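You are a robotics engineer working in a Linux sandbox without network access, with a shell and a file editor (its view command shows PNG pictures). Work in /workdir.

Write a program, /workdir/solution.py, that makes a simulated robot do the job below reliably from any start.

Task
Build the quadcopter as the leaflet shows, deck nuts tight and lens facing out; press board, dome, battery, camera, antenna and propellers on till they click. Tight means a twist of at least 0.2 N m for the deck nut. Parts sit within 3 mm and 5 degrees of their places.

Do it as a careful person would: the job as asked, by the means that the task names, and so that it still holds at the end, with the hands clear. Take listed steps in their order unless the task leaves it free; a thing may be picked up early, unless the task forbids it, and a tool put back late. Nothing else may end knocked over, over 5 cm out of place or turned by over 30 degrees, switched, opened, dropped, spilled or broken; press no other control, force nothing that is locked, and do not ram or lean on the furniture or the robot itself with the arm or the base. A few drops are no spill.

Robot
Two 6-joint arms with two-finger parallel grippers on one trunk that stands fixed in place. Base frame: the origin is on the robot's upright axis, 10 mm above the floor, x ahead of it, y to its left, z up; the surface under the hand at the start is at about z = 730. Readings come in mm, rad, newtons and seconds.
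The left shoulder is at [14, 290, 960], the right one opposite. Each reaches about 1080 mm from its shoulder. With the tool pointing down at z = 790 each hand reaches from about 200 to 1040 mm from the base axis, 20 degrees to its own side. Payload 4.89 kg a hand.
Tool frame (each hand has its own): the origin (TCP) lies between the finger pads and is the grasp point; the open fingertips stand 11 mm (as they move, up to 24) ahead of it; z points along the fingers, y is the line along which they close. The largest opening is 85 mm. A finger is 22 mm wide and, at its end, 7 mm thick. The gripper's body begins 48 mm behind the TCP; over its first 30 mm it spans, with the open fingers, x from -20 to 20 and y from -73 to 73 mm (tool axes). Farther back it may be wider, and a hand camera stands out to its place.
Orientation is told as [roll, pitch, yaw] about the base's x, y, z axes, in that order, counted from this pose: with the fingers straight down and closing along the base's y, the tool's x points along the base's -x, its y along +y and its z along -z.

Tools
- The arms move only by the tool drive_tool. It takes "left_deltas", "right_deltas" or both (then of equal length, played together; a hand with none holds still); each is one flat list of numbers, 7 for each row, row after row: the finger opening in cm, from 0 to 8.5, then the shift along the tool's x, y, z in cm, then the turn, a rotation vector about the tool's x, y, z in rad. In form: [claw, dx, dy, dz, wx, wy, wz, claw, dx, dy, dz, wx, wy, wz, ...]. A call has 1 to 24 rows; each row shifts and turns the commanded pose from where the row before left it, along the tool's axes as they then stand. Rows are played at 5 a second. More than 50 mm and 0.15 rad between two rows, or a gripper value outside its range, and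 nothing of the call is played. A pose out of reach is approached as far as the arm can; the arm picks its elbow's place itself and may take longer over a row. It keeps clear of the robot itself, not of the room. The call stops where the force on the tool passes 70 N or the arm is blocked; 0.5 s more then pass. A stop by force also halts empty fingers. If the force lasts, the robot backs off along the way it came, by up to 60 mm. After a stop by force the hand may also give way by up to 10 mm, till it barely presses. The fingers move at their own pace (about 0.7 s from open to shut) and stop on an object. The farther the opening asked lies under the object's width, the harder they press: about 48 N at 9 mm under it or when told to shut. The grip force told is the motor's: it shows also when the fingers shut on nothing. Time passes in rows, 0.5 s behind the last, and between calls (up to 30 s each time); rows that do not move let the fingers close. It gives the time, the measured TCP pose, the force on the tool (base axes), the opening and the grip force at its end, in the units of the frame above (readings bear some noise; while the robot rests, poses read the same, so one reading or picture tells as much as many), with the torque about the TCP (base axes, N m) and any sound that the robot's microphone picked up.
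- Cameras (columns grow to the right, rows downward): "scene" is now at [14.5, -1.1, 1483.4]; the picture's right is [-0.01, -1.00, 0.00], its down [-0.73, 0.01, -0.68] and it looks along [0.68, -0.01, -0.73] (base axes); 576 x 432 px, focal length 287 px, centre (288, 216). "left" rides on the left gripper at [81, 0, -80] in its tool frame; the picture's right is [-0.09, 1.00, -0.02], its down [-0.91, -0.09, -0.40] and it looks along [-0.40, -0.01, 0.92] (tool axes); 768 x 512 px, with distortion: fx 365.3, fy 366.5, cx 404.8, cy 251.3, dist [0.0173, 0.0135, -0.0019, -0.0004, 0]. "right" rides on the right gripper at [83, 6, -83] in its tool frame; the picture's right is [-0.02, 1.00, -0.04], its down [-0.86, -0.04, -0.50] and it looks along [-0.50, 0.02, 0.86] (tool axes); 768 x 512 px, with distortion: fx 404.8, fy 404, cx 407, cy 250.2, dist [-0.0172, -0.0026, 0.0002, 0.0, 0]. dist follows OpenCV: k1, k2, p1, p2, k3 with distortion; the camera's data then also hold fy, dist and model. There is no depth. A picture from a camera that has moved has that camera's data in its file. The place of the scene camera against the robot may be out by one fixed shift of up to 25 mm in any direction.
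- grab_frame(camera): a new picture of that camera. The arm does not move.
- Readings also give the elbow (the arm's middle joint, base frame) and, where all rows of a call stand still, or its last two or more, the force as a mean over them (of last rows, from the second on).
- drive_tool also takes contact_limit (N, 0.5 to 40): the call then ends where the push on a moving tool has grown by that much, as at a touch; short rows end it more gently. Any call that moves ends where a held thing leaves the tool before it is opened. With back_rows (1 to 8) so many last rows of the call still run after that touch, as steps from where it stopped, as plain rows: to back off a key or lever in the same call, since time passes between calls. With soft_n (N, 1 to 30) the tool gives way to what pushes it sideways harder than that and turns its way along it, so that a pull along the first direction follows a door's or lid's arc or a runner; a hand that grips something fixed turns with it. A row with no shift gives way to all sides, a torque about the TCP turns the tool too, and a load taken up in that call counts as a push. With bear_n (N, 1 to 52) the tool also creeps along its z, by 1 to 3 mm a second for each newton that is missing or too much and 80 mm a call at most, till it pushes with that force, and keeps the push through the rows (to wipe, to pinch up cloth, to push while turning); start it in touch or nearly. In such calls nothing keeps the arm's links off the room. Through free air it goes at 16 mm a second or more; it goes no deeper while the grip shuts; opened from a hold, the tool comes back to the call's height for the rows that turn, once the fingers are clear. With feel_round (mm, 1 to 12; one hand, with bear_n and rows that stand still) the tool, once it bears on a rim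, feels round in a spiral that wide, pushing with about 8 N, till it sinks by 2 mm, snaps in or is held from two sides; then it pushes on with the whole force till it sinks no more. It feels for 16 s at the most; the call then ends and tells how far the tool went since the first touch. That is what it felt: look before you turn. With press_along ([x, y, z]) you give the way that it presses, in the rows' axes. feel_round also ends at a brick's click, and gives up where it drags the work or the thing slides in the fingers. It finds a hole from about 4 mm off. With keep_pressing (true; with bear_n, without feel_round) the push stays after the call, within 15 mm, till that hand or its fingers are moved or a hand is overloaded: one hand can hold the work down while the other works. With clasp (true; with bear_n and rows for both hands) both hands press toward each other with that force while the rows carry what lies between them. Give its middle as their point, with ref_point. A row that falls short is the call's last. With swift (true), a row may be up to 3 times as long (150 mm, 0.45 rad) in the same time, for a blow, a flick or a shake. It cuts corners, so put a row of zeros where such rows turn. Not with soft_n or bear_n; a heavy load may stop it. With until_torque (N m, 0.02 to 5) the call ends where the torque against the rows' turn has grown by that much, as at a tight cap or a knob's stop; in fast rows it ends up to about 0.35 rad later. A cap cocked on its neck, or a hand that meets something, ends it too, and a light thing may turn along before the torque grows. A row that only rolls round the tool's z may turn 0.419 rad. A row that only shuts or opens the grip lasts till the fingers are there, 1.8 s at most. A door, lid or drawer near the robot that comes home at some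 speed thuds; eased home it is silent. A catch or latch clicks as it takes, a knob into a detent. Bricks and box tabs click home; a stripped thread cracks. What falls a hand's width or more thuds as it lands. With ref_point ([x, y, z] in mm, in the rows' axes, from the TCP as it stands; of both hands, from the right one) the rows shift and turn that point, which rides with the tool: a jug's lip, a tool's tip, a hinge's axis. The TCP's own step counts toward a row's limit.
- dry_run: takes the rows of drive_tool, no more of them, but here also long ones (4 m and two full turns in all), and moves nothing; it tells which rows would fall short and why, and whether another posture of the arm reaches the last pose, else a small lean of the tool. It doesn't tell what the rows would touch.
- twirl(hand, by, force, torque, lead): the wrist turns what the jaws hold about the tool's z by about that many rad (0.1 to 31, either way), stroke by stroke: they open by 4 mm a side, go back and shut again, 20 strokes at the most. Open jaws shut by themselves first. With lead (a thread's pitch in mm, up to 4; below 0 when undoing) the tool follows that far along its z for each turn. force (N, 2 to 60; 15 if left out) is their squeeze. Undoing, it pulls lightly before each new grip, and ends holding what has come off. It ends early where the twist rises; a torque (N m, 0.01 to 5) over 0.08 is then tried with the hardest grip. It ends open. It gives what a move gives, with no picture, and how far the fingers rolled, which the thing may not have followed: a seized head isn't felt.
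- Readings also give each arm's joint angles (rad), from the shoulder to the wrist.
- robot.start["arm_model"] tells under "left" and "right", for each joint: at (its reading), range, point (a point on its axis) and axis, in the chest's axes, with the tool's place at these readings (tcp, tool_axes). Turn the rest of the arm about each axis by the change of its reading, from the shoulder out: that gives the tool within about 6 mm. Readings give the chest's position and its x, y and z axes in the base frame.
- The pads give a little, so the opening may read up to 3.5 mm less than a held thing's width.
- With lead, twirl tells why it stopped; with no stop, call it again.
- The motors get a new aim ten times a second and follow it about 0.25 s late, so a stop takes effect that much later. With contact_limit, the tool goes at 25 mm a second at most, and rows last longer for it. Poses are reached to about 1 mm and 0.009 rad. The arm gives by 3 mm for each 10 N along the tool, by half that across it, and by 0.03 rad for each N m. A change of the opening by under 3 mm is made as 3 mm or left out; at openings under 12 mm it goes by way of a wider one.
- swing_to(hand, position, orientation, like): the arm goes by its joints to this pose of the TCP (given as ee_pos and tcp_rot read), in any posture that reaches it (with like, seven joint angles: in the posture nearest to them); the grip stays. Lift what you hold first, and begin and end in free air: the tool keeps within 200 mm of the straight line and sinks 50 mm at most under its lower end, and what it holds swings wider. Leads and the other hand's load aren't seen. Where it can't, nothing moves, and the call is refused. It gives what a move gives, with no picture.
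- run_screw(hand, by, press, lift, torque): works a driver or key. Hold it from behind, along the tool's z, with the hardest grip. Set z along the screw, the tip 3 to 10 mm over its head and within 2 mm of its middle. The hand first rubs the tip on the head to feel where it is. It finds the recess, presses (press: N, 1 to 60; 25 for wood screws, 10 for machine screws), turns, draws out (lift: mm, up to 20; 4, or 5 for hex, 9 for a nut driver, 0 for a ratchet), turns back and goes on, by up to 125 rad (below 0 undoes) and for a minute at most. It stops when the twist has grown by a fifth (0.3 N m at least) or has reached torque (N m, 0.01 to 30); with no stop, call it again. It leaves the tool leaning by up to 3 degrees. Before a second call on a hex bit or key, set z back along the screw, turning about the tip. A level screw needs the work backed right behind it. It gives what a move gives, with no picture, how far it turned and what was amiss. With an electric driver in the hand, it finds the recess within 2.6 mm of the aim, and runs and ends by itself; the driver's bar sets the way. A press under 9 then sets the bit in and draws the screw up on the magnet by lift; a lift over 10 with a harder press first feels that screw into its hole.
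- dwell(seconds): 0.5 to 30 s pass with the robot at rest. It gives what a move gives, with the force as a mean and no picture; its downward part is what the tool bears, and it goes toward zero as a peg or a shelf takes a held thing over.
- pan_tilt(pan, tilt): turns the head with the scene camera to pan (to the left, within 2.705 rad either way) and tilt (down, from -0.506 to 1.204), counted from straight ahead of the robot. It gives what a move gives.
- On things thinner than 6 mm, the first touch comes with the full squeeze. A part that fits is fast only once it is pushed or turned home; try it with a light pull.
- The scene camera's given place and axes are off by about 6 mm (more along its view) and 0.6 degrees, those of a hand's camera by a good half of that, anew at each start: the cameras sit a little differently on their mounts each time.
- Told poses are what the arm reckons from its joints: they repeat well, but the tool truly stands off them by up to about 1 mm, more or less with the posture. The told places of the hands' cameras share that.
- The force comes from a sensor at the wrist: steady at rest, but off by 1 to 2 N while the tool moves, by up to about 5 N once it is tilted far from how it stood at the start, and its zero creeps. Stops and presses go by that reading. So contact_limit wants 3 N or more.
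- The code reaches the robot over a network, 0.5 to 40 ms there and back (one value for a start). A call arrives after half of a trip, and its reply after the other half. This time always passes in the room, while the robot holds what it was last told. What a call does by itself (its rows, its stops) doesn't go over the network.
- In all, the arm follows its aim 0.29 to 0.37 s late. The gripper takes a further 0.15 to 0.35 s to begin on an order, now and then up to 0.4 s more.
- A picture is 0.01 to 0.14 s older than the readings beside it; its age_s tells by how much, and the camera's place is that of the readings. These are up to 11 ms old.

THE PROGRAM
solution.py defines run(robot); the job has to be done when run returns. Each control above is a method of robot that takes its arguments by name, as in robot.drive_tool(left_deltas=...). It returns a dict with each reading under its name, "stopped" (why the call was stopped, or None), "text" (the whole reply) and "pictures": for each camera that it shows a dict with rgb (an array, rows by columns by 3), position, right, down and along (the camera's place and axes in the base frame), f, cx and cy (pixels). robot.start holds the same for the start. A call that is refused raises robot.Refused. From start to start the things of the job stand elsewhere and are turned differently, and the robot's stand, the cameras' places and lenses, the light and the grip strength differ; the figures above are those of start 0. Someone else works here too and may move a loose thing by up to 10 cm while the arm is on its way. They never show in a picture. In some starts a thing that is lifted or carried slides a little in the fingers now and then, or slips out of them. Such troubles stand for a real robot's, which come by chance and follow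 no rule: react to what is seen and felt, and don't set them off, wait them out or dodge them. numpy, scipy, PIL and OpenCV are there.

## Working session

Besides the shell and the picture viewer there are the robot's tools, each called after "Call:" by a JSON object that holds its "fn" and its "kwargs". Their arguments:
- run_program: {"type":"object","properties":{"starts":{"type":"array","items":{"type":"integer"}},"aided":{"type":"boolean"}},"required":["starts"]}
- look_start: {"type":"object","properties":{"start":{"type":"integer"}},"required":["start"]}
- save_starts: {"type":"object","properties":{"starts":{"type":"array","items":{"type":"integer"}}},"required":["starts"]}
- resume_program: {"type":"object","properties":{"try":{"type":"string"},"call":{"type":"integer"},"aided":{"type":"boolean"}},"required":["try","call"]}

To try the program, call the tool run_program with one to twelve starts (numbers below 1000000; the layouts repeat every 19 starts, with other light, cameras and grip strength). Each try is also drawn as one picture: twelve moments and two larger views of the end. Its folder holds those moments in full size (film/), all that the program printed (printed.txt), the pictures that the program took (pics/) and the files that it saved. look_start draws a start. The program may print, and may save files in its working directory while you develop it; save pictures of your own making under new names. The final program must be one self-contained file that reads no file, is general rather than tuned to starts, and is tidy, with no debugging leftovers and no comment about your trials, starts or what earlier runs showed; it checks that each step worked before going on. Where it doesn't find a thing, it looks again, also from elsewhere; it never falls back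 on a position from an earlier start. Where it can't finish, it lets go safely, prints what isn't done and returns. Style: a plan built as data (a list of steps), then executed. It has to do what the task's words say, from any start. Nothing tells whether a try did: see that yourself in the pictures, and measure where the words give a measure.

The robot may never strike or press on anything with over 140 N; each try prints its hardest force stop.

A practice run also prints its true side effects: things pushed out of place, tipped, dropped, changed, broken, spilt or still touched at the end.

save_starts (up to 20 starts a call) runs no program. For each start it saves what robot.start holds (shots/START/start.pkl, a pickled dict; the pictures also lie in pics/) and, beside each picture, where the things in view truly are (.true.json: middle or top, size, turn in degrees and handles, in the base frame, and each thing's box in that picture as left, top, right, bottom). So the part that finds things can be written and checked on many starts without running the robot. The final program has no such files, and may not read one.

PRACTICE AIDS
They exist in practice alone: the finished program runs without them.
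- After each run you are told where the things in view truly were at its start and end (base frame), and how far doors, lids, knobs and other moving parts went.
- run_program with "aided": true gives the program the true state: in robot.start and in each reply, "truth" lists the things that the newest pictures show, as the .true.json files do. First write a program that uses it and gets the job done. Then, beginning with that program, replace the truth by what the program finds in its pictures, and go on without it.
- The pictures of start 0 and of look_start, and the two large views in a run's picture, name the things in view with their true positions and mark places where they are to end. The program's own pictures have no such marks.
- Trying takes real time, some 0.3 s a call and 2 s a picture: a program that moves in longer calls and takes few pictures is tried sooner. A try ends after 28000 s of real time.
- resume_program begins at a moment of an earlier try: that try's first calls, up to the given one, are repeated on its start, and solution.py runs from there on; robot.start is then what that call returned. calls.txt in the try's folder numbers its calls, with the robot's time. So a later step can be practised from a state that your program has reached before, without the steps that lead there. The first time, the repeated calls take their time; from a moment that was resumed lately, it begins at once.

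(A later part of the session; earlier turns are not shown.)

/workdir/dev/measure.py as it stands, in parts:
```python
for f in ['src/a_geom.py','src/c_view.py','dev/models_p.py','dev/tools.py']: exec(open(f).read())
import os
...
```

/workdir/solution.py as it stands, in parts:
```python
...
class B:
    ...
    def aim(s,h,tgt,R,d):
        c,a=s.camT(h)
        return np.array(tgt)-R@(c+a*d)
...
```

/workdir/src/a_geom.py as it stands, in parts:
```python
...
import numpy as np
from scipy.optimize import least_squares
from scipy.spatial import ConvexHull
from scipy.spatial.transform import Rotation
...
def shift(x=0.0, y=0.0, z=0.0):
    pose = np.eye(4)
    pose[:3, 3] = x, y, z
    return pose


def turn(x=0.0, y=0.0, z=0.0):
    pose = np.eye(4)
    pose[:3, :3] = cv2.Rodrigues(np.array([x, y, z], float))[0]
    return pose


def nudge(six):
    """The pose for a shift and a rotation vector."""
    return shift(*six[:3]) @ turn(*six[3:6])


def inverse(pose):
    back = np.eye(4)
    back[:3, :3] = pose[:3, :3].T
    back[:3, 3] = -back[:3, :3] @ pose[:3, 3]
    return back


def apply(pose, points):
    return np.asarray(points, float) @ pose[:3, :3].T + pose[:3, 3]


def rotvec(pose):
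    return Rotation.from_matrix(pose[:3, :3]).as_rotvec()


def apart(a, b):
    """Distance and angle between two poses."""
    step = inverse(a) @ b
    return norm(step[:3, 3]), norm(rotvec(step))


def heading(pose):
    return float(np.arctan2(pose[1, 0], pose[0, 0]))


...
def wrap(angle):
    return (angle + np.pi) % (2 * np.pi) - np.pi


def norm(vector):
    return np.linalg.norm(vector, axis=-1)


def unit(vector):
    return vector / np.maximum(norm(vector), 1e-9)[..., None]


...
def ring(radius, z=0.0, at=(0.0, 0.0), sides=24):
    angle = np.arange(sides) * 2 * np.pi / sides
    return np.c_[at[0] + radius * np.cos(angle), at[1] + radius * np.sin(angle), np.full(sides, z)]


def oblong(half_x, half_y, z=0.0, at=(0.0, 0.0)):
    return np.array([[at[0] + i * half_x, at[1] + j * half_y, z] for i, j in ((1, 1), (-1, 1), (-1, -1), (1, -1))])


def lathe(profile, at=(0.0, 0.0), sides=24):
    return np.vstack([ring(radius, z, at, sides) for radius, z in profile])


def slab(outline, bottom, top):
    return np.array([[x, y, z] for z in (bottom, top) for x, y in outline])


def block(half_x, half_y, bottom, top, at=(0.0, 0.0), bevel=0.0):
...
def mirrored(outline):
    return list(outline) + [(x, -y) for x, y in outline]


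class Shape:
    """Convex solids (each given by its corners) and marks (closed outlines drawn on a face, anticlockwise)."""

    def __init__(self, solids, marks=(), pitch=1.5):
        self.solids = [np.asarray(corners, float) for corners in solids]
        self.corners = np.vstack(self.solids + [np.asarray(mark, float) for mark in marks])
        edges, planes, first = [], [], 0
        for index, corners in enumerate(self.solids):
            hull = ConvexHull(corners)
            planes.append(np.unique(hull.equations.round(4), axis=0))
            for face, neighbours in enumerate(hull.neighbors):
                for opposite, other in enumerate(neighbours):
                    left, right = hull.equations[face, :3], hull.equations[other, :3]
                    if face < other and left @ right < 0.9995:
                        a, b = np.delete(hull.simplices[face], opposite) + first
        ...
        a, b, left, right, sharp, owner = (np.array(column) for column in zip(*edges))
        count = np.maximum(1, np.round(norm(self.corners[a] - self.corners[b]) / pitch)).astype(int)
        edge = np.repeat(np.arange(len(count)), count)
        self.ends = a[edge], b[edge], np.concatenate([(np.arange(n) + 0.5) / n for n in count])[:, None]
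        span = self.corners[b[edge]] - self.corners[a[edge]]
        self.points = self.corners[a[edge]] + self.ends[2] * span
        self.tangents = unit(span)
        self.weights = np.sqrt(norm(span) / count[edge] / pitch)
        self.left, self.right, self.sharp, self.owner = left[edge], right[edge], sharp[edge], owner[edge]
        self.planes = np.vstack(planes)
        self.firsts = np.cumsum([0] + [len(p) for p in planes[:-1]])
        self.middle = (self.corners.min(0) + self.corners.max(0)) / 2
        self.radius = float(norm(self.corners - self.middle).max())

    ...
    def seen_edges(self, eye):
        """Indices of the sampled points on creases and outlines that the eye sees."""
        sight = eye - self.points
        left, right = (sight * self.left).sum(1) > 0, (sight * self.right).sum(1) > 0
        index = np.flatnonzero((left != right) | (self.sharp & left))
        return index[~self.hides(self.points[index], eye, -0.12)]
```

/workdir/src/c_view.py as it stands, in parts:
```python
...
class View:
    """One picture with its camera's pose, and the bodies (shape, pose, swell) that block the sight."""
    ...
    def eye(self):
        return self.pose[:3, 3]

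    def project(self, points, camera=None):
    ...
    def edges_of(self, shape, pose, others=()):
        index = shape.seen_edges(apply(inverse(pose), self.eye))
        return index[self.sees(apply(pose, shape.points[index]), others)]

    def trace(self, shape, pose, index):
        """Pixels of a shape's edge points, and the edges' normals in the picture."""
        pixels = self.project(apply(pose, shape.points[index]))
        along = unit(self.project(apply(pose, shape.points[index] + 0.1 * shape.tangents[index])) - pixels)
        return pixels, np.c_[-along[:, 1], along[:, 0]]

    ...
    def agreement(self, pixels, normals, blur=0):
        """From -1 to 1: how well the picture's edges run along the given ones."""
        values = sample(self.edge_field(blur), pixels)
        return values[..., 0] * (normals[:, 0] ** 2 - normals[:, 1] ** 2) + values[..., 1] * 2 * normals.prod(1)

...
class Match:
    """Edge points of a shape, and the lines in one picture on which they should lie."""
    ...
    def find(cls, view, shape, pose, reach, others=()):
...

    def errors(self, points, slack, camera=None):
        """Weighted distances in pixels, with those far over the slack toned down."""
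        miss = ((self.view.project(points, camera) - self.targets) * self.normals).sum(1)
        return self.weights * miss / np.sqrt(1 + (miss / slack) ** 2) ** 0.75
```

View /workdir/v/a.png

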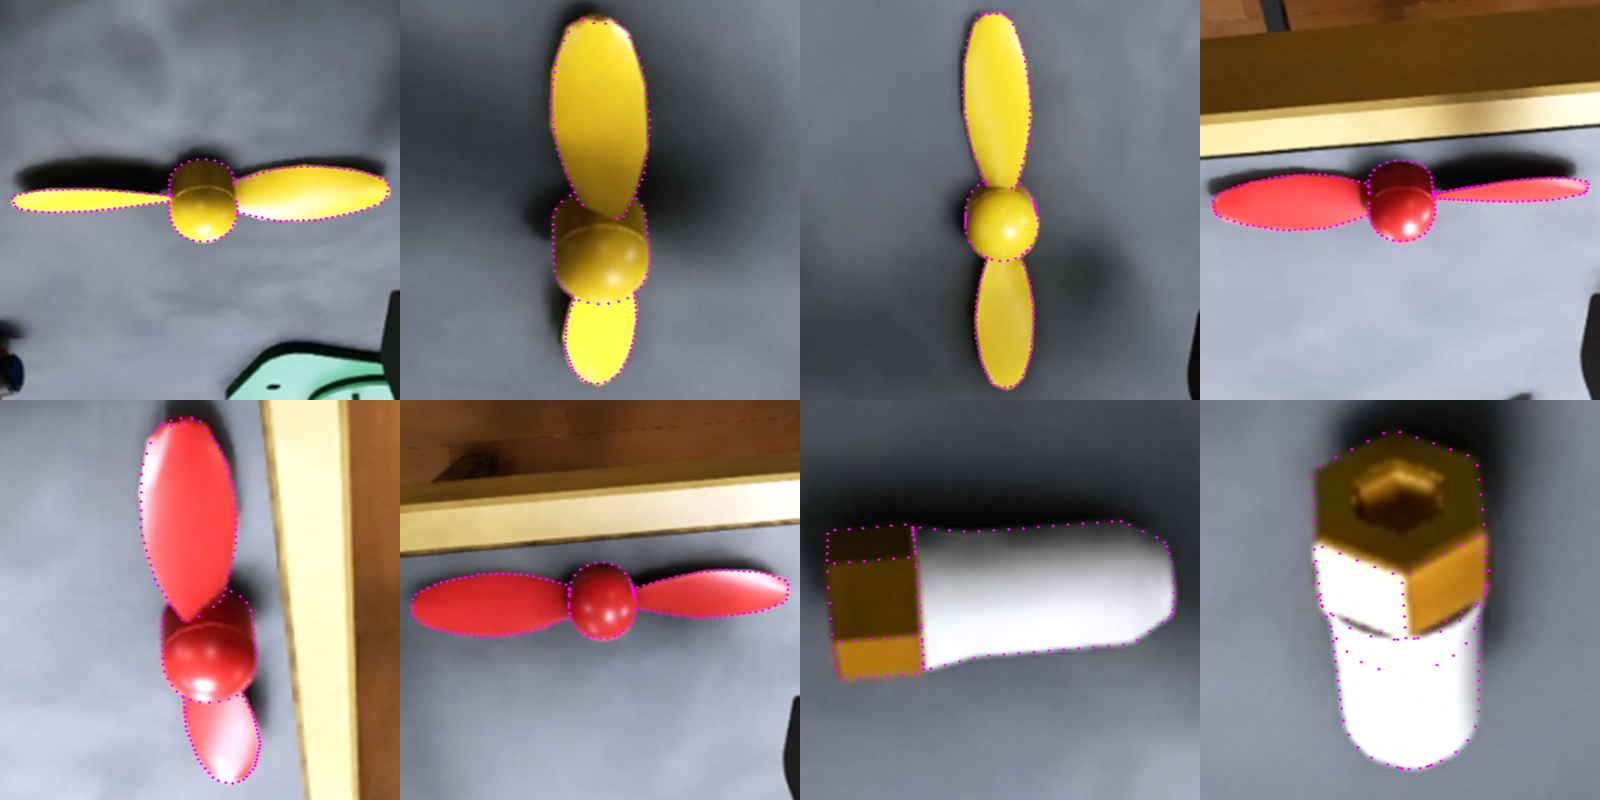

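```bash
cd /workdir; python3 - <<'E'
s=open('src/a_geom.py').read()
s=s.replace('''    """Convex solids (each given by its corners) and marks (closed outlines drawn on a face, anticlockwise)."""

    def __init__(self, solids, marks=(), pitch=1.5):
        self.solids = [np.asarray(corners, float) for corners in solids]
        self.corners = np.vstack(self.solids + [np.asarray(mark, float) for mark in marks])
''','''    """Convex solids (each given by its corners), marks (closed outlines on a face, anticlockwise)
    and dim solids, whose edges do not show in pictures."""

    def __init__(self, solids, marks=(), dim=(), scale=1.0, pitch=1.5):
        self.solids = [scale * np.asarray(corners, float) for corners in [*solids, *dim]]
        self.corners = np.vstack(self.solids + [scale * np.asarray(mark, float) for mark in marks])
''')
s=s.replace('''        self.left, self.right, self.sharp, self.owner = left[edge], right[edge], sharp[edge], owner[edge]
''','''        self.left, self.right, self.sharp, self.owner = left[edge], right[edge], sharp[edge], owner[edge]
        self.shown = (self.owner < len(solids)) | (self.owner >= len(self.solids))
''')
s=s.replace("np.flatnonzero((left != right) | (self.sharp & left))","np.flatnonzero(self.shown & ((left != right) | (self.sharp & left)))")
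open('src/a_geom.py','w').write(s)
E
cat > src/b_parts.py <<'E'


# ----------------------------------------------------------------------------
# The kit at its nominal size; each part's axes stand upright as it sits when fitted
# ----------------------------------------------------------------------------

SIGNS = (1, -1)
CORNERS = tuple(itertools.product(SIGNS, SIGNS))
FRAME_TOP, ARM_TOP, DECK_TOP, BOSS_TOP, MOTOR_TOP = 14.0, 22.0, 27.0, 31.0, 38.2
HOLES_RADIUS, MOTOR_RADIUS = 30.5, 110.0
STUD_X, CAMERA_X, BATTERY_X, ANTENNA_X = 39.0, 68.0, -69.0, -95.0


def post(radius, bottom, top, at):
    return lathe([(radius, bottom), (radius, top - 0.9), (radius - 0.7, top)], at, 12)


def frame_solids():
    side = [(82, 16), (50, 35), (-85, 35), (-104, 9)]
    outline = side + [(x, -y) for x, y in side[::-1]]
    top = FRAME_TOP
    solids = [post(2.4, top, top + 7.5, np.array(corner) * radius / np.sqrt(2)) for radius in (23, 38) for corner in CORNERS]
    solids += [post(2.3, top, top + 18.5, (sign * STUD_X, 0)) for sign in SIGNS] + [post(3, top, top + 8, (ANTENNA_X, 0))]
    for x, half_x, half_y in ((CAMERA_X, 11.9, 11.9), (BATTERY_X, 13.9, 29.9)):
        for sign in SIGNS:
            solids.append(block(0.95, half_y + 0.95, top, top + 4.8, (x + sign * half_x, 0)))
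            solids.append(block(half_x + 0.95, 0.95, top, top + 4.8, (x, sign * half_y)))
    marks = [oblong(3.7, 2.2, top + 0.1, (x, sign * 5)) for x in (CAMERA_X, BATTERY_X) for sign in SIGNS]
    return solids, marks + [slab(outline, top, top)[:8]], [slab(outline, 0, top)]


def arm_solids():
    motor = (MOTOR_RADIUS - HOLES_RADIUS, 0)
    solids = [slab(mirrored([(-14.5, 8.05), (motor[0], 8.05)]), 0, 8), lathe([(14, 0), (14, 8)], motor, 32),
              lathe([(11.95, 9.4), (11.95, 23.2), (11, 24.2)], motor, 32), post(2, 24.2, 32, motor)]
    marks = [ring(2.7, 8, (sign * 7.5, 0), 12) for sign in SIGNS] + [oblong(22, 2.65, 8.3, (47.5, 0))]
    return solids, marks, [lathe([(5.5, -14), (7.2, 0)], motor, 12), lathe([(10.7, 8), (10.7, 9.4)], motor, 12)]


def plate_solids():
    outline = [(i * (39 + 12 * np.cos(t)), j * (16 + 12 * np.sin(t))) for i, j in CORNERS for t in np.linspace(0, np.pi / 2, 5)]
    solids = [slab(outline, 0, 5), lathe([(21.7, 5), (21.7, 8), (20.7, 9)], sides=40)]
    solids += [post(1.5, 9, 15, 10 * np.array(corner)) for corner in CORNERS]
    return solids, [ring(2.75, 5, (sign * STUD_X, 0), 12) for sign in SIGNS], []


def nut_solids():
    return [lathe([(10.05, 5), (10.05, 14)], sides=40)], [ring(2.7, 14, sides=16)], [lathe([(5.8, 0), (5.8, 5)], sides=12)]


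def board_solids():
    feet = [lathe([(4, 0), (4, 7)], 10 * np.array(corner), 16) for corner in CORNERS]
    return feet, [oblong(14, 14, 8.6)], [block(14, 14, 7, 8.6), block(4.2, 4.2, 8.6, 10.8)]


def dome_solids():
    return [lathe([(24.9, 0), (24.9, 16.5), (21.8, 25.1), (13, 30.9), (1, 33.8)], sides=40)], [], []


def battery_solids():
    return [block(28.05, 12.05, 0, 21, bevel=2)], [oblong(22, 8.9, 21)], []


def camera_solids():
    lens = apply(shift(z=13) @ turn(y=np.pi / 2), lathe([(6, 10), (6, 19)], sides=20))
    return [block(10, 10, 0, 22, bevel=1.5), lens], [], []


def antenna_solids():
    return [lathe([(7.55, 0), (7.55, 8.6)], sides=6), lathe([(7.3, 8.6), (6.3, 14.5), (5.5, 17)]),
            lathe([(6.3, 10), (6.3, 29.9), (4, 34)])], [], []


def propeller_solids(hand):
    blade = []
    for x, half in ((7.6, 3.9), (18.3, 7.1), (28.5, 7.6), (38.7, 5.8), (44.9, 3)):
        pitch = hand * (0.625 - 0.0098 * x)
        blade += [(x, sign * half * np.cos(pitch), 5 + sign * half * np.sin(pitch)) for sign in SIGNS]
        blade += [(x, 0, 5 + sign * 0.8) for sign in SIGNS]
    hub = lathe([(7.95, 0), (7.95, 10.1), (6.65, 13.3), (3.6, 15.4), (0.3, 16)])
    return [hub] + [apply(turn(z=angle), blade) for angle in (0, np.pi)], [], []
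E
cat >> src/c_view.py <<'E'


def about(pivot, six):
    """The motion that shifts along and turns about the pivot's axes."""
    return pivot @ nudge(six) @ inverse(pivot)


def pivot_of(shape, pose, axes=None):
    pivot = np.eye(4) if axes is None else axes.copy()
    pivot[:3, 3] = apply(pose, shape.middle)
    return pivot


def align(views, shape, pose, span, step, swing=0.0, others=(), axes=None):
    """Search a grid of shifts along the axes' x and y, and turns about their z, for the best edge agreement."""
    pivot = pivot_of(shape, pose, axes)
    offsets = np.arange(-np.ceil(span / step), np.ceil(span / step) + 1) * step
    grid = np.stack(np.meshgrid(offsets, offsets), -1).reshape(-1, 2).astype(np.float32)
    turns = int(np.ceil(swing * shape.radius / step / 1.5))
    seen = [(view, view.edges_of(shape, pose, others)) for view in views]
    seen = [(view, index[::1 + len(index) // 300]) for view, index in seen if len(index) > 5]
    best = -np.inf, pose
    for angle in np.linspace(-swing, swing, 2 * turns + 1) if seen else ():
        turned = about(pivot, [0, 0, 0, 0, 0, angle]) @ pose
        total = 0
        for view, index in seen:
            pixels, normals = view.trace(shape, turned, index)
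            points = apply(turned, shape.points[index])
            rates = np.stack([view.project(points + pivot[:3, k]) - pixels for k in (0, 1)]).astype(np.float32)
            moved = pixels.astype(np.float32) + np.tensordot(grid, rates, 1)
            blur = int(np.clip(round(0.45 * step * float(norm(rates).mean())), 0, 3))
            total = total + view.agreement(moved, normals, blur).sum(1)
        if total.max() > best[0]:
            best = total.max(), about(pivot, [*grid[total.argmax()], 0, 0, 0, angle]) @ pose
    return best[1]


def refine(views, bodies, spread, reaches=(3, 2, 1.5), others=(), axes=None, prior=None):
    """Move rigidly joined bodies (shape, pose) onto the pictures' edges and give the first one's pose.
    The spread is the uncertainty of the prior pose, along and about the axes."""
    shape, pose = bodies[0]
    prior = pose if prior is None else prior
    pivot = pivot_of(shape, prior, axes)
    start = inverse(pivot) @ pose @ inverse(prior) @ pivot
    six = np.r_[start[:3, 3], rotvec(start)]
    bodies = [(body, prior @ inverse(pose) @ place) for body, place in bodies]
    spread = np.asarray(spread, float)
    for reach in reaches:
        moved = [(body, about(pivot, six) @ place, -0.1) for body, place in bodies]
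        matches = [(Match.find(view, body, moved[k][1], reach, [*others, *moved[:k], *moved[k + 1:]]), place)
                   for view in views for k, (body, place) in enumerate(bodies)]
        matches = [(match, apply(place, match.points)) for match, place in matches if match]

        def errors(trial):
            motion = about(pivot, trial)
            return np.concatenate([match.errors(apply(motion, points), reach / 3) for match, points in matches] + [trial / spread])

        six = least_squares(errors, six, x_scale="jac", max_nfev=6).x
    return about(pivot, six) @ prior


def edge_score(views, shape, pose, others=()):
    """Mean agreement of the shape's visible edges with the pictures; zero if too little of it is in sight."""
    values = []
    for view in views:
        index = view.edges_of(shape, pose, others)
        if len(index) > 12:
            values.append(view.agreement(*view.trace(shape, pose, index)))
    return float(np.concatenate(values).mean()) if values else 0.0
E
cat > src/d_hand.py <<'E'


# ----------------------------------------------------------------------------
# The hands
# ----------------------------------------------------------------------------

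DOWN = np.diag([-1.0, 1.0, -1.0, 1.0])
WIDE = 85.0
GIVE = np.array([0.17, 0.17, 0.38])  # mm per newton, along the tool's axes


class Setback(Exception):
    """Something did not go as planned; the step is tried afresh."""


def fingertip(opening):
    """How far the fingertips stand ahead of the TCP."""
    return float(np.interp(opening, [0, 20, 30, 40, 50, 60, 70, 85], [23.6, 23.6, 23.1, 22.1, 20.7, 18.7, 16.1, 10.8]))


def gripper_solids(opening):
    tip, half = fingertip(opening), opening / 2
    solids = [lathe([(38, -190), (38, -90)], sides=12), np.vstack([oblong(16, 42, -90), oblong(16, 42, -70), oblong(16, 22, -48)])]
    for sign in SIGNS:
        solids.append(block(11, 3.3, tip - 38, tip, (0, sign * (half + 3.3))))
        solids.append(block(9, 3.2, tip - 42, tip - 6.5, (0, sign * (half + 9.8))))
        link = [(half, tip - 38), (half + 13, tip - 39), (half + 29, tip - 44), (half + 31, tip - 55),
                (62 + 0.2 * half, -62 - 0.6 * half), (8, -70)]
        solids.append(np.array([(x, sign * y, z) for x in (-18, 18) for y, z in link]))
    return solids


class Chain:
    """An arm's kinematics."""

    def __init__(self, model, chest):
        self.used = np.flatnonzero(norm(np.array(model["axis"])) > 0.5)
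        self.at, self.limits = np.array(model["at"])[self.used], np.array(model["range"])[self.used]
        self.points = apply(chest, np.array(model["point"])[self.used])
        self.axes = unit(np.array(model["axis"])[self.used] @ chest[:3, :3].T)
        self.tool = chest @ shift(*model["tcp"]) @ turn(*rotvec(np.array(model["tool_axes"]).T))

    def forward(self, joints):
        motion, points, axes = np.eye(4), [], []
        for point, axis, angle in zip(self.points, self.axes, joints - self.at):
            points.append(apply(motion, point))
            axes.append(motion[:3, :3] @ axis)
            step = turn(*axis * angle)
            step[:3, 3] = point - step[:3, :3] @ point
            motion = motion @ step
        return motion @ self.tool, np.array(points), np.array(axes)

    def solve(self, pose):
        """Joint angles for a tool pose in the posture that the arm works in, or None if that is out of easy reach."""
        joints = self.at.copy()
        for _ in range(30):
            tool, points, axes = self.forward(joints)
            error = np.r_[(pose[:3, 3] - tool[:3, 3]) / 400, np.cross(tool[:3, 2], pose[:3, 2])]
            if norm(error) < 1e-3:
                break
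            rates = np.c_[np.cross(axes, tool[:3, 3] - points) / 400, axes].T
            step = rates.T @ np.linalg.solve(rates @ rates.T + 1e-3 * np.eye(6), error)
            joints += step * min(1.0, 0.5 / np.abs(step).max())
        else:
            return None
        joints[-1] = wrap(joints[-1] + heading(inverse(tool) @ pose) * np.sign(axes[-1] @ tool[:3, 2]))
        inside = ((joints > self.limits[:, 0] + 0.1) & (joints < self.limits[:, 1] - 0.1)).all()
        return joints if inside and np.sin(joints[2]) > 0.3 and np.sin(joints[4]) > 0.4 else None


class Hand:
    """One arm with its gripper and camera."""

    def __init__(self, robot, side):
        self.robot, self.side, self.reply = robot, side, robot.start
        self.chain = Chain(robot.start["arm_model"][side], shift(*robot.start["chest position"]))
        self.aim = self.pose
        self.opening = WIDE
        self.correction = np.eye(4)
        self.mounts = [inverse(self.pose) @ View(robot.start["pictures"][side]).told]
        self.heard = ""

    def reading(self, name):
        return np.array(self.reply[f"{self.side}_{name}"], float)

    @property
    def pose(self):
        angles = Rotation.from_euler("xyz", self.reading("tcp_rot")).as_rotvec()
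        return shift(*self.reading("ee_pos")) @ turn(*angles) @ DOWN

    @property
    def width(self):
        return float(self.reading("grip_width"))

    @property
    def force(self):
        return self.reading("ft_force")

    @property
    def mount(self):
        """The camera's told pose in the tool's axes."""
        mean = np.mean(self.mounts[:12], axis=0)
        return shift(*mean[:3, 3]) @ turn(*rotvec(mean))

    @property
    def camera(self):
        """The camera's calibrated pose in the tool's axes."""
        return self.mount @ self.correction

    def take(self, reply):
        self.reply = reply
        self.heard += " ".join(line for line in reply["text"].lower().splitlines() if "sound" in line or "heard" in line)
        dbg_reply(self, reply)  #DBG
        return reply["stopped"]

    def drive(self, poses, opening=None, rest=0, **options):
        """Play tool poses, one for each row, and some rows of rest. Gives the reason if the move was stopped."""
        if opening is not None:
            self.opening = float(np.clip(opening, 0, WIDE))
        poses = list(poses) or [self.aim]
        poses += poses[-1:] * rest
        stopped = None
        for chunk in np.array_split(poses, -(-len(poses) // 24)):
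            rows = []
            for pose in chunk:
                step = inverse(self.aim) @ pose
                rows += [self.opening / 10, *step[:3, 3] / 10, *rotvec(step)]
                self.aim = pose
            stopped = self.take(self.robot.drive_tool(**{f"{self.side}_deltas": [float(x) for x in rows]}, **options))
            if stopped:
                break
        if stopped or "bear_n" in options or "soft_n" in options:
            self.resync()
        elif norm(self.force) < 5:
            distance, angle = apart(self.aim, self.pose)
            miss = inverse(self.aim) @ self.pose
            self.aim = self.aim @ shift(*miss[:3, 3] * (1 if distance > 1.5 else 0.3)) @ turn(*rotvec(miss) * (1 if angle > 0.012 else 0.3))
        return stopped

    def resync(self):
        """Take the commanded pose from the readings, allowing for how far the arm gives."""
        push = -self.pose[:3, :3].T @ self.force
        self.aim = self.pose @ shift(*GIVE * push * (norm(push) > 4))

    def line(self, pose, speed=200.0, **options):
        """Move straight to a tool pose, at a speed in mm a second."""
        start = self.aim
        spin = rotvec(inverse(start) @ pose)
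        way = pose[:3, 3] - start[:3, 3]
        rows = int(max(1, np.ceil(max(norm(way) * 5 / speed, norm(spin) / 0.14))))
        return self.drive([shift(*way * t) @ start @ turn(*spin * t) for t in np.arange(1, rows + 1) / rows], **options)

    def rise(self, height, **options):
        return self.line(shift(z=height) @ self.aim, **options)

    def grip(self, opening):
        self.drive([], opening, rest=3)

    def route(self, pose, height):
        """Tool poses that go up to a height, across with the joints' own turn, and down to a pose."""
        goal = self.chain.solve(pose)
        if goal is None:
            raise Setback("a pose is out of reach")
        now = self.reading("joint angles")[self.chain.used]
        first, last = (shift(z=max(0.0, height - end[2, 3])) @ end for end in (self.aim, pose))
        misses = [rotvec(inverse(self.chain.forward(joints)[0]) @ end) for joints, end in ((now, first), (goal, last))]
        fine = [shift(z=z) @ self.aim for z in np.arange(0, first[2, 3] - self.aim[2, 3], 3.0)]
        for t in np.linspace(0, 1, int(3 + max(apart(first, last)[0] / 4, np.abs(goal - now).sum() / 0.02))):
            between = self.chain.forward(now + t * (goal - now))[0] @ turn(*(1 - t) * misses[0] + t * misses[1])
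            between[:3, 3] = (1 - t) * first[:3, 3] + t * last[:3, 3]
            fine.append(between)
        fine += [shift(z=z) @ pose for z in np.arange(0, last[2, 3] - pose[2, 3], 3.0)[::-1]]
        rows = [self.aim]
        for here, ahead in zip(fine, fine[1:]):
            distance, angle = apart(rows[-1], ahead)
            if distance > 45 or angle > 0.145 or abs(ahead[2, 3] - rows[-1][2, 3]) > 25:
                rows.append(here)
        return rows[1:] + [pose]

    def look(self):
        view = View(self.robot.grab_frame(camera=self.side)["pictures"][self.side], self.correction)
        self.mounts.append(inverse(self.pose) @ view.told)
        view.tool = view.told @ inverse(self.mount)
        view.blockers = [(Shape(gripper_solids(self.width), pitch=50), view.tool, 1.0)]
        dbg_view(self, view)  #DBG
        return view
E
cat > dev/dbg.py <<'E'

import pickle as _pk, time as _tm
_N=[0];_C=[0]
def dbg(*a):
    with np.printoptions(suppress=True,precision=2,linewidth=250):
        print(f'[{_C[0]}]',*[round(float(x),3) if isinstance(x,(float,np.floating)) else x for x in a],flush=True)
def dbg_reply(h,r):
    _C[0]+=1
    ex={k:v for k,v in r.items() if k not in h.robot.start and 'allow' not in k and 'mean force' not in k and k!='truth' and not k.startswith('stopped in')}
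    dbg('    .',h.side[0],r['clock'],h.reading('ee_pos'),'F',h.force,'Tz',h.reading('torque')[2],'w',h.width,r[h.side+'_grasp_force'],(r['stopped'] or '')[:90],ex or '')
def dbg_view(h,v):
    _C[0]+=1;_N[0]+=1;v.n=_C[0]
    _pk.dump(dict(png=cv2.imencode('.png',v.rgb.astype(np.uint8))[1],told=v.told,pose=v.pose,focal=v.focal,centre=v.centre,lens=v.lens,tool=v.tool,width=h.width,side=h.side),open(f'v{_C[0]:04d}.pkl','wb'))
def P6(T): return np.r_[T[:3,3],np.degrees(rotvec(T))]
E
cat > dev/t1.py <<'E'

def run(robot):
    S=0.981;ZT=730.6;d=np.radians
    mk=lambda f,*a:Shape(*f(*a),scale=S)
    SH=dict(frame=mk(frame_solids),arm=mk(arm_solids),plate=mk(plate_solids),nut=mk(nut_solids),board=mk(board_solids),dome=mk(dome_solids),batt=mk(battery_solids),cam=mk(camera_solids),ant=mk(antenna_solids),yp=mk(propeller_solids,-1),rp=mk(propeller_solids,1))
    L=Hand(robot,'left');h=Hand(robot,'right')
    h.correction=nudge([-1.27,-7.62,0.89,2.99e-3,-4.79e-3,3.14e-3])
    def go(h,p,**k): h.drive(h.route(p,ZT+110),rest=1,**k)
    go(L,shift(300,600,950)@DOWN)
    def G(x,tz,w,yaw): return shift(x*S,0,tz*S+fingertip(w*S))@turn(z=yaw)@DOWN
    def pick(n,pose,g,w):
        sh=SH[n];sp=[5,5,.5,.004,.004,.2] if n!='arm' else [5,5,1,.05,.05,.2]
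        T=pose@g;c=apply(pose,sh.middle);Tl=turn(z=heading(T@DOWN))@DOWN
        Tl[:3,3]=c+[0,0,185]-Tl[:3,:3]@h.camera[:3,3]+Tl[:3,0]*15
        go(h,Tl,opening=w*S+12);A=h.look()
        p=align([A],sh,pose,4,1,.05);p=refine([A],[(sh,p)],sp,prior=pose);dbg(n,'A',P6(p),edge_score([A],sh,p))
        go(h,p@g@shift(z=-25));B=h.look()
        p=refine([A,B],[(sh,p)],sp,prior=pose);dbg(n,'AB',P6(p),edge_score([B],sh,p))
        h.line(p@g,contact_limit=5);h.grip(0);C=h.look()
        p=refine([C],[(sh,p)],[1,2,.1,.004,.004,.1],axes=C.tool);held=inverse(C.tool)@p
        dbg(n,'C',P6(p),edge_score([C],sh,p),'inhand',P6(g@held))
        h.rise(25,speed=60)
        return held
    fr=shift(854.9,-78.9,ZT)@turn(z=d(-7.55))
    g=G(-8,3,70,0);held=pick('frame',fr,g,70)
    fr=shift(800,-70,ZT)@turn(z=d(-7.55))
    fr=shift(845,-100,ZT)@turn(z=d(0))
    go(h,shift(z=8)@fr@inverse(held));h.line(shift(z=-2)@fr@inverse(held),contact_limit=4);h.grip(80);h.rise(30)
    built=[(SH['frame'],np.eye(4))]
    def mount(n,pose,g,w,seat,lead,press=0,nut=False):
        nonlocal fr
        dbg('=====',n)
        seat=seat.copy();seat[:3,3]*=S;sh=SH[n]
        gs=[g,g@turn(z=np.pi)]
        g=min(gs,key=lambda g:max(9 if q is None else abs(q[-1]) for q in (h.chain.solve(pose@g),h.chain.solve(fr@seat@g))))
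        held=pick(n,pose,g,w)
        go(h,shift(z=lead+14)@fr@seat@inverse(held));V=h.look()
        oth=[(sh,V.tool@held,1.0)]
        f2=align([V],SH['frame'],fr,4,1,.03,others=oth+[(s,fr@p,0) for s,p in built[1:]])
        fr=refine([V],[(s,f2@p) for s,p in built],[5,5,.5,.002,.002,.1],others=oth,prior=shift(fr[0,3],fr[1,3],ZT)@turn(z=heading(fr)))
        p=refine([V],[(sh,V.tool@held)],[1,1,.1,.004,.004,.1],axes=V.tool);h2=inverse(V.tool)@p
        dbg('frame',P6(fr),edge_score([V],SH['frame'],fr,oth),'held change',P6(inverse(held)@h2),edge_score([V],sh,p));held=h2
        T=fr@seat@inverse(held)
        gap=lambda:P6(inverse(fr@seat)@h.pose@held)
        h.line(shift(z=lead+2)@T,speed=40,rest=1);dbg('above',gap())
        h.line(shift(z=-2)@T,speed=8,contact_limit=4,rest=1);dbg('gap',gap())
        if nut:
            h.drive([],rest=5,bear_n=4);dbg('gap',gap())
            r=robot.twirl(hand='right',by=31,force=20,torque=0.3,lead=0.8);h.take(r);h.resync();dbg('gap',gap())
            h.opening=h.width
        elif press:
            for f in (10,20,30,40,50):
                h.heard='';h.drive([],rest=7,bear_n=f);dbg('press',f,gap(),h.heard)
                if 'click' in h.heard:break
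            h.line(h.pose,speed=60)
        h.grip(w*S+8);h.line(h.aim@shift(z=-45),speed=100,rest=1);V=h.look()
        f2=align([V],SH['frame'],fr,4,1,.2 if nut else .03,others=[(s,fr@p,0) for s,p in built[1:]])
        fr=refine([V],[(s,f2@p) for s,p in built],[5,5,.5,.002,.002,.1],others=[(sh,f2@seat,1)])
        p=refine([V],[(sh,fr@seat)],[.3,.3,3,.05,.05,.1]);dbg('AFTER',n,P6(fr),P6(inverse(fr@seat)@p),edge_score([V],sh,p))
        built.append((sh,seat))
    def armp(x,y,a): return shift(x,y,ZT)@turn(z=d(a))@shift(-36.7,0,2.1)@turn(y=d(-8.9))
    flat=lambda x,y,a:shift(x,y,ZT)@turn(z=d(a))
    aseat=lambda a:turn(z=d(a))@shift(30.5,0,14)
    mount('arm',armp(770,58,-91),G(48,1,16,0),16,aseat(135),7.5)
    mount('arm',armp(676,31,-19),G(48,1,16,0),16,aseat(45),7.5)
    mount('arm',armp(692,376,64),G(48,1,16,0),16,aseat(-45),7.5)
    mount('cam',flat(782,-212.4,169.5),G(0,7,20,0),20,shift(68,0,14),4.8,press=1)
    mount('arm',armp(547,11,92),G(48,1,16,0),16,aseat(-135),7.5)
    mount('plate',flat(676,-112,-45.6),G(0,.8,56,0),56,shift(0,0,22),10.5)
    mount('board',flat(847,103,-34),G(0,1.5,28,0),28,shift(0,0,31),6,press=1)
    mount('dome',flat(572,-195,0),G(0,4,50,0),50,shift(0,0,27),5,press=1)
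    mount('batt',flat(741,-334,108),G(0,7,56,-np.pi/2),56,shift(-69,0,14)@turn(z=np.pi/2),4.8,press=1)
    mount('yp',flat(680.8,-250.4,-25),G(0,1.5,16,0),16,turn(z=d(45))@shift(-110,0,38.2),7.8,press=1)
    mount('nut',flat(650,262,0),G(0,5,20,0),20,shift(-39,0,27),5.5,nut=True)
E
cat src/a_geom.py src/b_parts.py src/c_view.py src/d_hand.py dev/dbg.py dev/t1.py > solution.py; python3 -c "import solution"
```

```text
(no output)
```

Call:
{"fn": "run_program", "kwargs": {"starts": [0], "aided": true}}

```text
start 0: the program crashed; ended at 4 s after 1 calls; force stops 0; side effects: none; picture: runs/007_start0/film.png
truly, at the start (base frame, mm): quadcopter frame middle [844.0, -77.0, 746.0], turned 83.0 degrees; red motor arm middle [692.0, 376.0, 747.0], turned 64.0 degrees; yellow motor arm middle [676.0, 31.0, 747.0], turned -19.0 degrees; red motor arm middle [770.0, 58.0, 747.0], turned -91.0 degrees; yellow motor arm middle [547.0, 11.0, 747.0], turned 92.0 degrees; deck plate middle [676.0, -112.0, 738.0], turned -135.0 degrees; deck nut middle [885.0, 273.0, 737.0], turned -125.0 degrees; deck nut middle [650.0, 262.0, 737.0], turned 72.0 degrees; flight board middle [847.0, 103.0, 736.0], turned -124.0 degrees; clear dome middle [572.0, -195.0, 747.0], turned -22.0 degrees; flight battery middle [741.0, -334.0, 741.0], turned 108.0 degrees; flight camera middle [778.0, -211.0, 741.0], turned -100.0 degrees; stub antenna middle [632.0, -422.0, 737.0], turned 111.0 degrees; red propeller middle [513.0, -283.0, 738.0], turned -89.0 degrees; yellow propeller middle [680.0, -250.0, 738.0], turned -25.0 degrees; red propeller middle [837.0, -304.0, 738.0], turned -93.0 degrees
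truly, at the end (base frame, mm): quadcopter frame middle [844.0, -77.0, 746.0], turned 83.0 degrees; red motor arm middle [692.0, 376.0, 747.0], turned 64.0 degrees; yellow motor arm middle [676.0, 31.0, 747.0], turned -19.0 degrees; red motor arm middle [770.0, 58.0, 747.0], turned -91.0 degrees; yellow motor arm middle [547.0, 11.0, 747.0], turned 92.0 degrees; deck plate middle [676.0, -112.0, 738.0], turned -135.0 degrees; deck nut middle [885.0, 273.0, 737.0], turned -125.0 degrees; deck nut middle [650.0, 262.0, 737.0], turned 72.0 degrees; flight board middle [847.0, 103.0, 736.0], turned -124.0 degrees; clear dome middle [572.0, -195.0, 747.0], turned -22.0 degrees; flight battery middle [741.0, -334.0, 741.0], turned 108.0 degrees; flight camera middle [778.0, -211.0, 741.0], turned -100.0 degrees; stub antenna middle [632.0, -422.0, 737.0], turned 111.0 degrees; red propeller middle [513.0, -283.0, 738.0], turned -89.0 degrees; yellow propeller middle [680.0, -250.0, 738.0], turned -25.0 degrees; red propeller middle [837.0, -304.0, 738.0], turned -93.0 degrees
[1]     . l 3.7 [299.8 600.  949.8] F [0.2 0.2 0.3] Tz 0.01 w 85.1 0.0  
Traceback (most recent call last):
  File "solution.py", line 671, in run
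    g=G(-8,3,70,0);held=pick('frame',fr,g,70)
                        ~~~~^^^^^^^^^^^^^^^^^
  File "solution.py", line 661, in pick
    go(h,Tl,opening=w*S+12);A=h.look()
    ~~^^^^^^^^^^^^^^^^^^^^^
  File "solution.py", line 654, in go
    def go(h,p,**k): h.drive(h.route(p,ZT+110),rest=1,**k)
                             ~~~~~~~^^^^^^^^^^
  File "solution.py", line 609, in route
    raise Setback("a pose is out of reach")
<run_path>.Setback: a pose is out of reach
```

```bash
cd /workdir; python3 - <<'E'
s=open('dev/t1.py').read()
s=s.replace("        go(h,Tl,opening","        while h.chain.solve(Tl) is None: Tl[:2,3]-=15*unit(Tl[:2,3]-[60,-420])\n        go(h,Tl,opening")
s=s.replace("    mount('arm',armp(692,376,64),G(48,1,16,0),16,aseat(-45),7.5)\n","")
s=s.replace("    mount('board',flat(847,103,-34)","    mount('board',flat(600,50,-34)")
s=s.replace("    mount('nut',flat(650,262,0)","    mount('nut',flat(700,120,0)")
s=s.replace("    fr=shift(854.9,","""    def lmove(a,b,yaw,tz,w,dyaw=0):
        T=lambda p,y:shift(*p,ZT+tz+fingertip(w))@turn(z=d(y))@DOWN
        go(L,T(a,yaw),opening=w+14);L.grip(0);go(L,T(b,yaw+dyaw));L.grip(w+14)
    lmove((847.3,103.3),(600,50),-34,2,27);lmove((650.3,261.8),(700,120),0,4,20)
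    lmove((692,376),(600,-50),64,9,16,-64)
    go(L,shift(300,600,950)@DOWN)
    fr=shift(854.9,""")
s=s.replace("(600,-50),64,9,16,-64","(560,-370),64,9,16,-64").replace("lmove((692,376),(560,-370),64,9,16,-64)","lmove((692,376),(690,180),64,9,16,-64)")
s=s.replace("    mount('cam',","    mount('arm',armp(690,180,0),G(48,1,16,0),16,aseat(-45),7.5)\n    mount('cam',")
open('dev/t1.py','w').write(s)
E
cat src/a_geom.py src/b_parts.py src/c_view.py src/d_hand.py dev/dbg.py dev/t1.py > solution.py; python3 -c "import solution"
```

```text
(no output)
```

Call:
{"fn": "run_program", "kwargs": {"starts": [0], "aided": true}}

```text
start 0: the program crashed; ended at 88 s after 49 calls; force stops 0; side effects: qc arm1 is still touched; picture: runs/008_start0/film.png
truly, at the start (base frame, mm): quadcopter frame middle [844.0, -77.0, 746.0], turned 83.0 degrees; red motor arm middle [692.0, 376.0, 747.0], turned 64.0 degrees; yellow motor arm middle [676.0, 31.0, 747.0], turned -19.0 degrees; red motor arm middle [770.0, 58.0, 747.0], turned -91.0 degrees; yellow motor arm middle [547.0, 11.0, 747.0], turned 92.0 degrees; deck plate middle [676.0, -112.0, 738.0], turned -135.0 degrees; deck nut middle [885.0, 273.0, 737.0], turned -125.0 degrees; deck nut middle [650.0, 262.0, 737.0], turned 72.0 degrees; flight board middle [847.0, 103.0, 736.0], turned -124.0 degrees; clear dome middle [572.0, -195.0, 747.0], turned -22.0 degrees; flight battery middle [741.0, -334.0, 741.0], turned 108.0 degrees; flight camera middle [778.0, -211.0, 741.0], turned -100.0 degrees; stub antenna middle [632.0, -422.0, 737.0], turned 111.0 degrees; red propeller middle [513.0, -283.0, 738.0], turned -89.0 degrees; yellow propeller middle [680.0, -250.0, 738.0], turned -25.0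 degrees; red propeller middle [837.0, -304.0, 738.0], turned -93.0 degrees
truly, at the end (base frame, mm): quadcopter frame middle [835.0, -100.0, 746.0], turned 90.0 degrees; red motor arm middle [689.0, 180.0, 747.0], turned 0.0 degrees; yellow motor arm middle [676.0, 31.0, 772.0], turned -19.0 degrees; red motor arm middle [798.0, -51.0, 753.0], turned 133.0 degrees; yellow motor arm middle [547.0, 11.0, 747.0], turned 92.0 degrees; deck plate middle [676.0, -112.0, 738.0], turned -135.0 degrees; deck nut middle [885.0, 273.0, 737.0], turned -125.0 degrees; deck nut middle [699.0, 120.0, 737.0], turned 72.0 degrees; flight board middle [599.0, 51.0, 736.0], turned -124.0 degrees; clear dome middle [572.0, -195.0, 747.0], turned -22.0 degrees; flight battery middle [741.0, -334.0, 741.0], turned 108.0 degrees; flight camera middle [778.0, -211.0, 741.0], turned -100.0 degrees; red propeller middle [513.0, -283.0, 738.0], turned -89.0 degrees; yellow propeller middle [680.0, -250.0, 738.0], turned -25.0 degrees; red propeller middle [837.0, -304.0, 738.0], turned -93.0 degrees; yellow propeller middle [743.0, -405.0, 738.0], turned -16.0 degrees
 51.9 765.1] F [-0.5  0.1  0.6] Tz 0.03 w 15.6 47.6  
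[33] arm C [771.41  94.48 733.44  -7.28  -7.03 -90.86] 0.652 inhand [-0.08  0.    0.22  0.04  0.15  0.03]
[34]     . r 67.9 [770.4  52.4 790.1] F [-0.1  0.   0.1] Tz 0.01 w 15.6 47.7  
[35]     . r 73.0 [790.6 -45.6 790.3] F [-0.2  0.  -0.2] Tz 0.03 w 15.6 47.7  
[36] frame [ 846.06 -100.61  730.85   -0.01    0.     -0.21] 0.344 held change [-0.  0.  0.  0.  0. -0.] 0.64
[37]     . r 74.5 [792.5 -45.6 777.6] F [-0.4 -0.5  0.3] Tz 0.02 w 15.6 47.7  
[37] above [-0.19 -0.93  8.43 -0.2  -0.14  0.14]
[38]     . r 75.8 [792.1 -45.5 776.4] F [-0.1 -0.3  0.2] Tz 0.03 w 15.6 47.8 stopped in row 4 (right hand): the force on the tool changed by as much as was asked; the  
[38] gap [ 0.14 -0.6   7.27 -0.14 -0.09  0.03]
[39]     . r 77.7 [792.  -45.4 776.3] F [-0.3 -0.2  0.2] Tz 0.03 w 24.4 0.0  
[40]     . r 79.1 [792.1 -45.6 821.4] F [ 0.  -0.2 -0.1] Tz 0.0 w 24.4 0.0  
[41] AFTER arm [ 846.06 -100.61  730.85   -0.01    0.     -0.21] [ 0. -0. -0. -0. -0.  0.] 0.266
[41] ===== arm
[42]     . r 80.9 [744.2   3.1 854.3] F [ 0.1 -0.5  0.2] Tz 0.01 w 27.3 0.1  
[43] arm A [641.3   42.95 732.7   -1.48  -8.82 -18.96] 0.62
[44]     . r 82.7 [678.2  30.  788.2] F [ 0.  -0.3  0.5] Tz 0.01 w 27.3 0.1  
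[45] arm AB [641.3   42.95 732.7   -1.48  -8.82 -18.96] 0.353
[46]     . r 84.5 [681.8  29.  764.2] F [-0.1 -0.4  0.6] Tz 0.03 w 27.3 0.1  
[47]     . r 86.5 [681.8  29.  764.3] F [-0.2 -0.4  0.7] Tz 0.04 w 15.6 47.6  
[48] arm C [641.3   42.95 732.7   -1.48  -8.82 -18.96] 0.426 inhand [-0.1  -0.26  0.13  0.01  0.11  0.17]
[49]     . r 87.8 [681.8  28.9 789.1] F [-0.3 -0.3 -0.7] Tz 0.02 w 15.6 47.8  
Traceback (most recent call last):
  File "solution.py", line 718, in run
    mount('arm',armp(676,31,-19),G(48,1,16,0),16,aseat(45),7.5)
    ~~~~~^^^^^^^^^^^^^^^^^^^^^^^^^^^^^^^^^^^^^^^^^^^^^^^^^^^^^^
  File "solution.py", line 690, in mount
    go(h,shift(z=lead+14)@fr@seat@inverse(held));V=h.look()
    ~~^^^^^^^^^^^^^^^^^^^^^^^^^^^^^^^^^^^^^^^^^^
  File "solution.py", line 654, in go
    def go(h,p,**k): h.drive(h.route(p,ZT+110),rest=1,**k)
                             ~~~~~~~^^^^^^^^^^
  File "solution.py", line 609, in route
    raise Setback("a pose is out of reach")
<run_path>.Setback: a pose is out of reach
```

```bash
cd /workdir; grep -av "     \. " runs/008_start0/printed.txt | cut -c1-200 | head -70
```

```text
[16] frame A [854.9  -78.9  730.6    0.     0.    -7.55] 0.479
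[18] frame AB [854.9  -78.9  730.6    0.    -0.    -7.55] 0.493
[21] frame C [854.9  -78.9  730.6    0.    -0.    -7.55] 0.237 inhand [-0.57 -0.1  -0.56 -0.13  0.11  0.06]
[26] ===== arm
[28] arm A [771.31  94.03 733.44  -7.32  -6.98 -90.87] 0.9
[30] arm AB [771.41  94.48 733.44  -7.28  -7.03 -90.86] 0.715
[33] arm C [771.41  94.48 733.44  -7.28  -7.03 -90.86] 0.652 inhand [-0.08  0.    0.22  0.04  0.15  0.03]
[36] frame [ 846.06 -100.61  730.85   -0.01    0.     -0.21] 0.344 held change [-0.  0.  0.  0.  0. -0.] 0.64
[37] above [-0.19 -0.93  8.43 -0.2  -0.14  0.14]
[38] gap [ 0.14 -0.6   7.27 -0.14 -0.09  0.03]
[41] AFTER arm [ 846.06 -100.61  730.85   -0.01    0.     -0.21] [ 0. -0. -0. -0. -0.  0.] 0.266
[41] ===== arm
[43] arm A [641.3   42.95 732.7   -1.48  -8.82 -18.96] 0.62
[45] arm AB [641.3   42.95 732.7   -1.48  -8.82 -18.96] 0.353
[48] arm C [641.3   42.95 732.7   -1.48  -8.82 -18.96] 0.426 inhand [-0.1  -0.26  0.13  0.01  0.11  0.17]
Traceback (most recent call last):
  File "solution.py", line 718, in run
    mount('arm',armp(676,31,-19),G(48,1,16,0),16,aseat(45),7.5)
    ~~~~~^^^^^^^^^^^^^^^^^^^^^^^^^^^^^^^^^^^^^^^^^^^^^^^^^^^^^^
  File "solution.py", line 690, in mount
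    go(h,shift(z=lead+14)@fr@seat@inverse(held));V=h.look()
    ~~^^^^^^^^^^^^^^^^^^^^^^^^^^^^^^^^^^^^^^^^^^
  File "solution.py", line 654, in go
    def go(h,p,**k): h.drive(h.route(p,ZT+110),rest=1,**k)
                             ~~~~~~~^^^^^^^^^^
  File "solution.py", line 609, in route
    raise Setback("a pose is out of reach")
<run_path>.Setback: a pose is out of reach
```

```bash
cd /workdir; python3 - <<'E'
s=open('src/c_view.py').read()
a=s.index("    def errors(self, points, slack");b=s.index("def about(")
s=s[:a]+'''    def misses(self, points, camera=None):
        return ((self.view.project(points, camera) - self.targets) * self.normals).sum(1)


def gauss_newton(misses, weights, guess, spread, slack):
    """Minimise the misses (pixels), toning down those over the slack, with a prior of the given spread about zero."""
    for _ in range(3):
        miss = misses(guess)
        rates = np.column_stack([(misses(guess + 1e-4 * step) - miss) / 1e-4 for step in np.eye(len(guess))])
        trust = weights ** 2 / (1 + (miss / slack) ** 2)
        guess = guess - np.linalg.solve((rates.T * trust) @ rates + np.diag(spread ** -2.0), (rates.T * trust) @ miss + guess / spread ** 2)
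    return guess


'''+s[b:]
a=s.index("\n        def errors(trial):");b=s.index("    return about(pivot, six) @ prior")
s=s[:a]+'''        if not matches:
            break

        def misses(trial):
            motion = about(pivot, trial)
            return np.concatenate([match.misses(apply(motion, points)) for match, points in matches])

        six = gauss_newton(misses, np.concatenate([match.weights for match, _ in matches]), six, spread, reach / 3)
'''+s[b:]
open('src/c_view.py','w').write(s)
s=open('src/a_geom.py').read().replace("from scipy.optimize import least_squares\n","")
open('src/a_geom.py','w').write(s)
s=open('dev/t1.py').read().replace("fr=shift(845,-100,ZT)@turn(z=d(0))","fr=shift(832,-112,ZT)@turn(z=d(-12))")
open('dev/t1.py','w').write(s)
E
cat src/a_geom.py src/b_parts.py src/c_view.py src/d_hand.py dev/dbg.py dev/t1.py | sed 's/np.sin(joints\[2\]) > 0.3/np.sin(joints[2]) > 0.15/' > solution.py; python3 -c "import solution"
```

```text
(no output)
```

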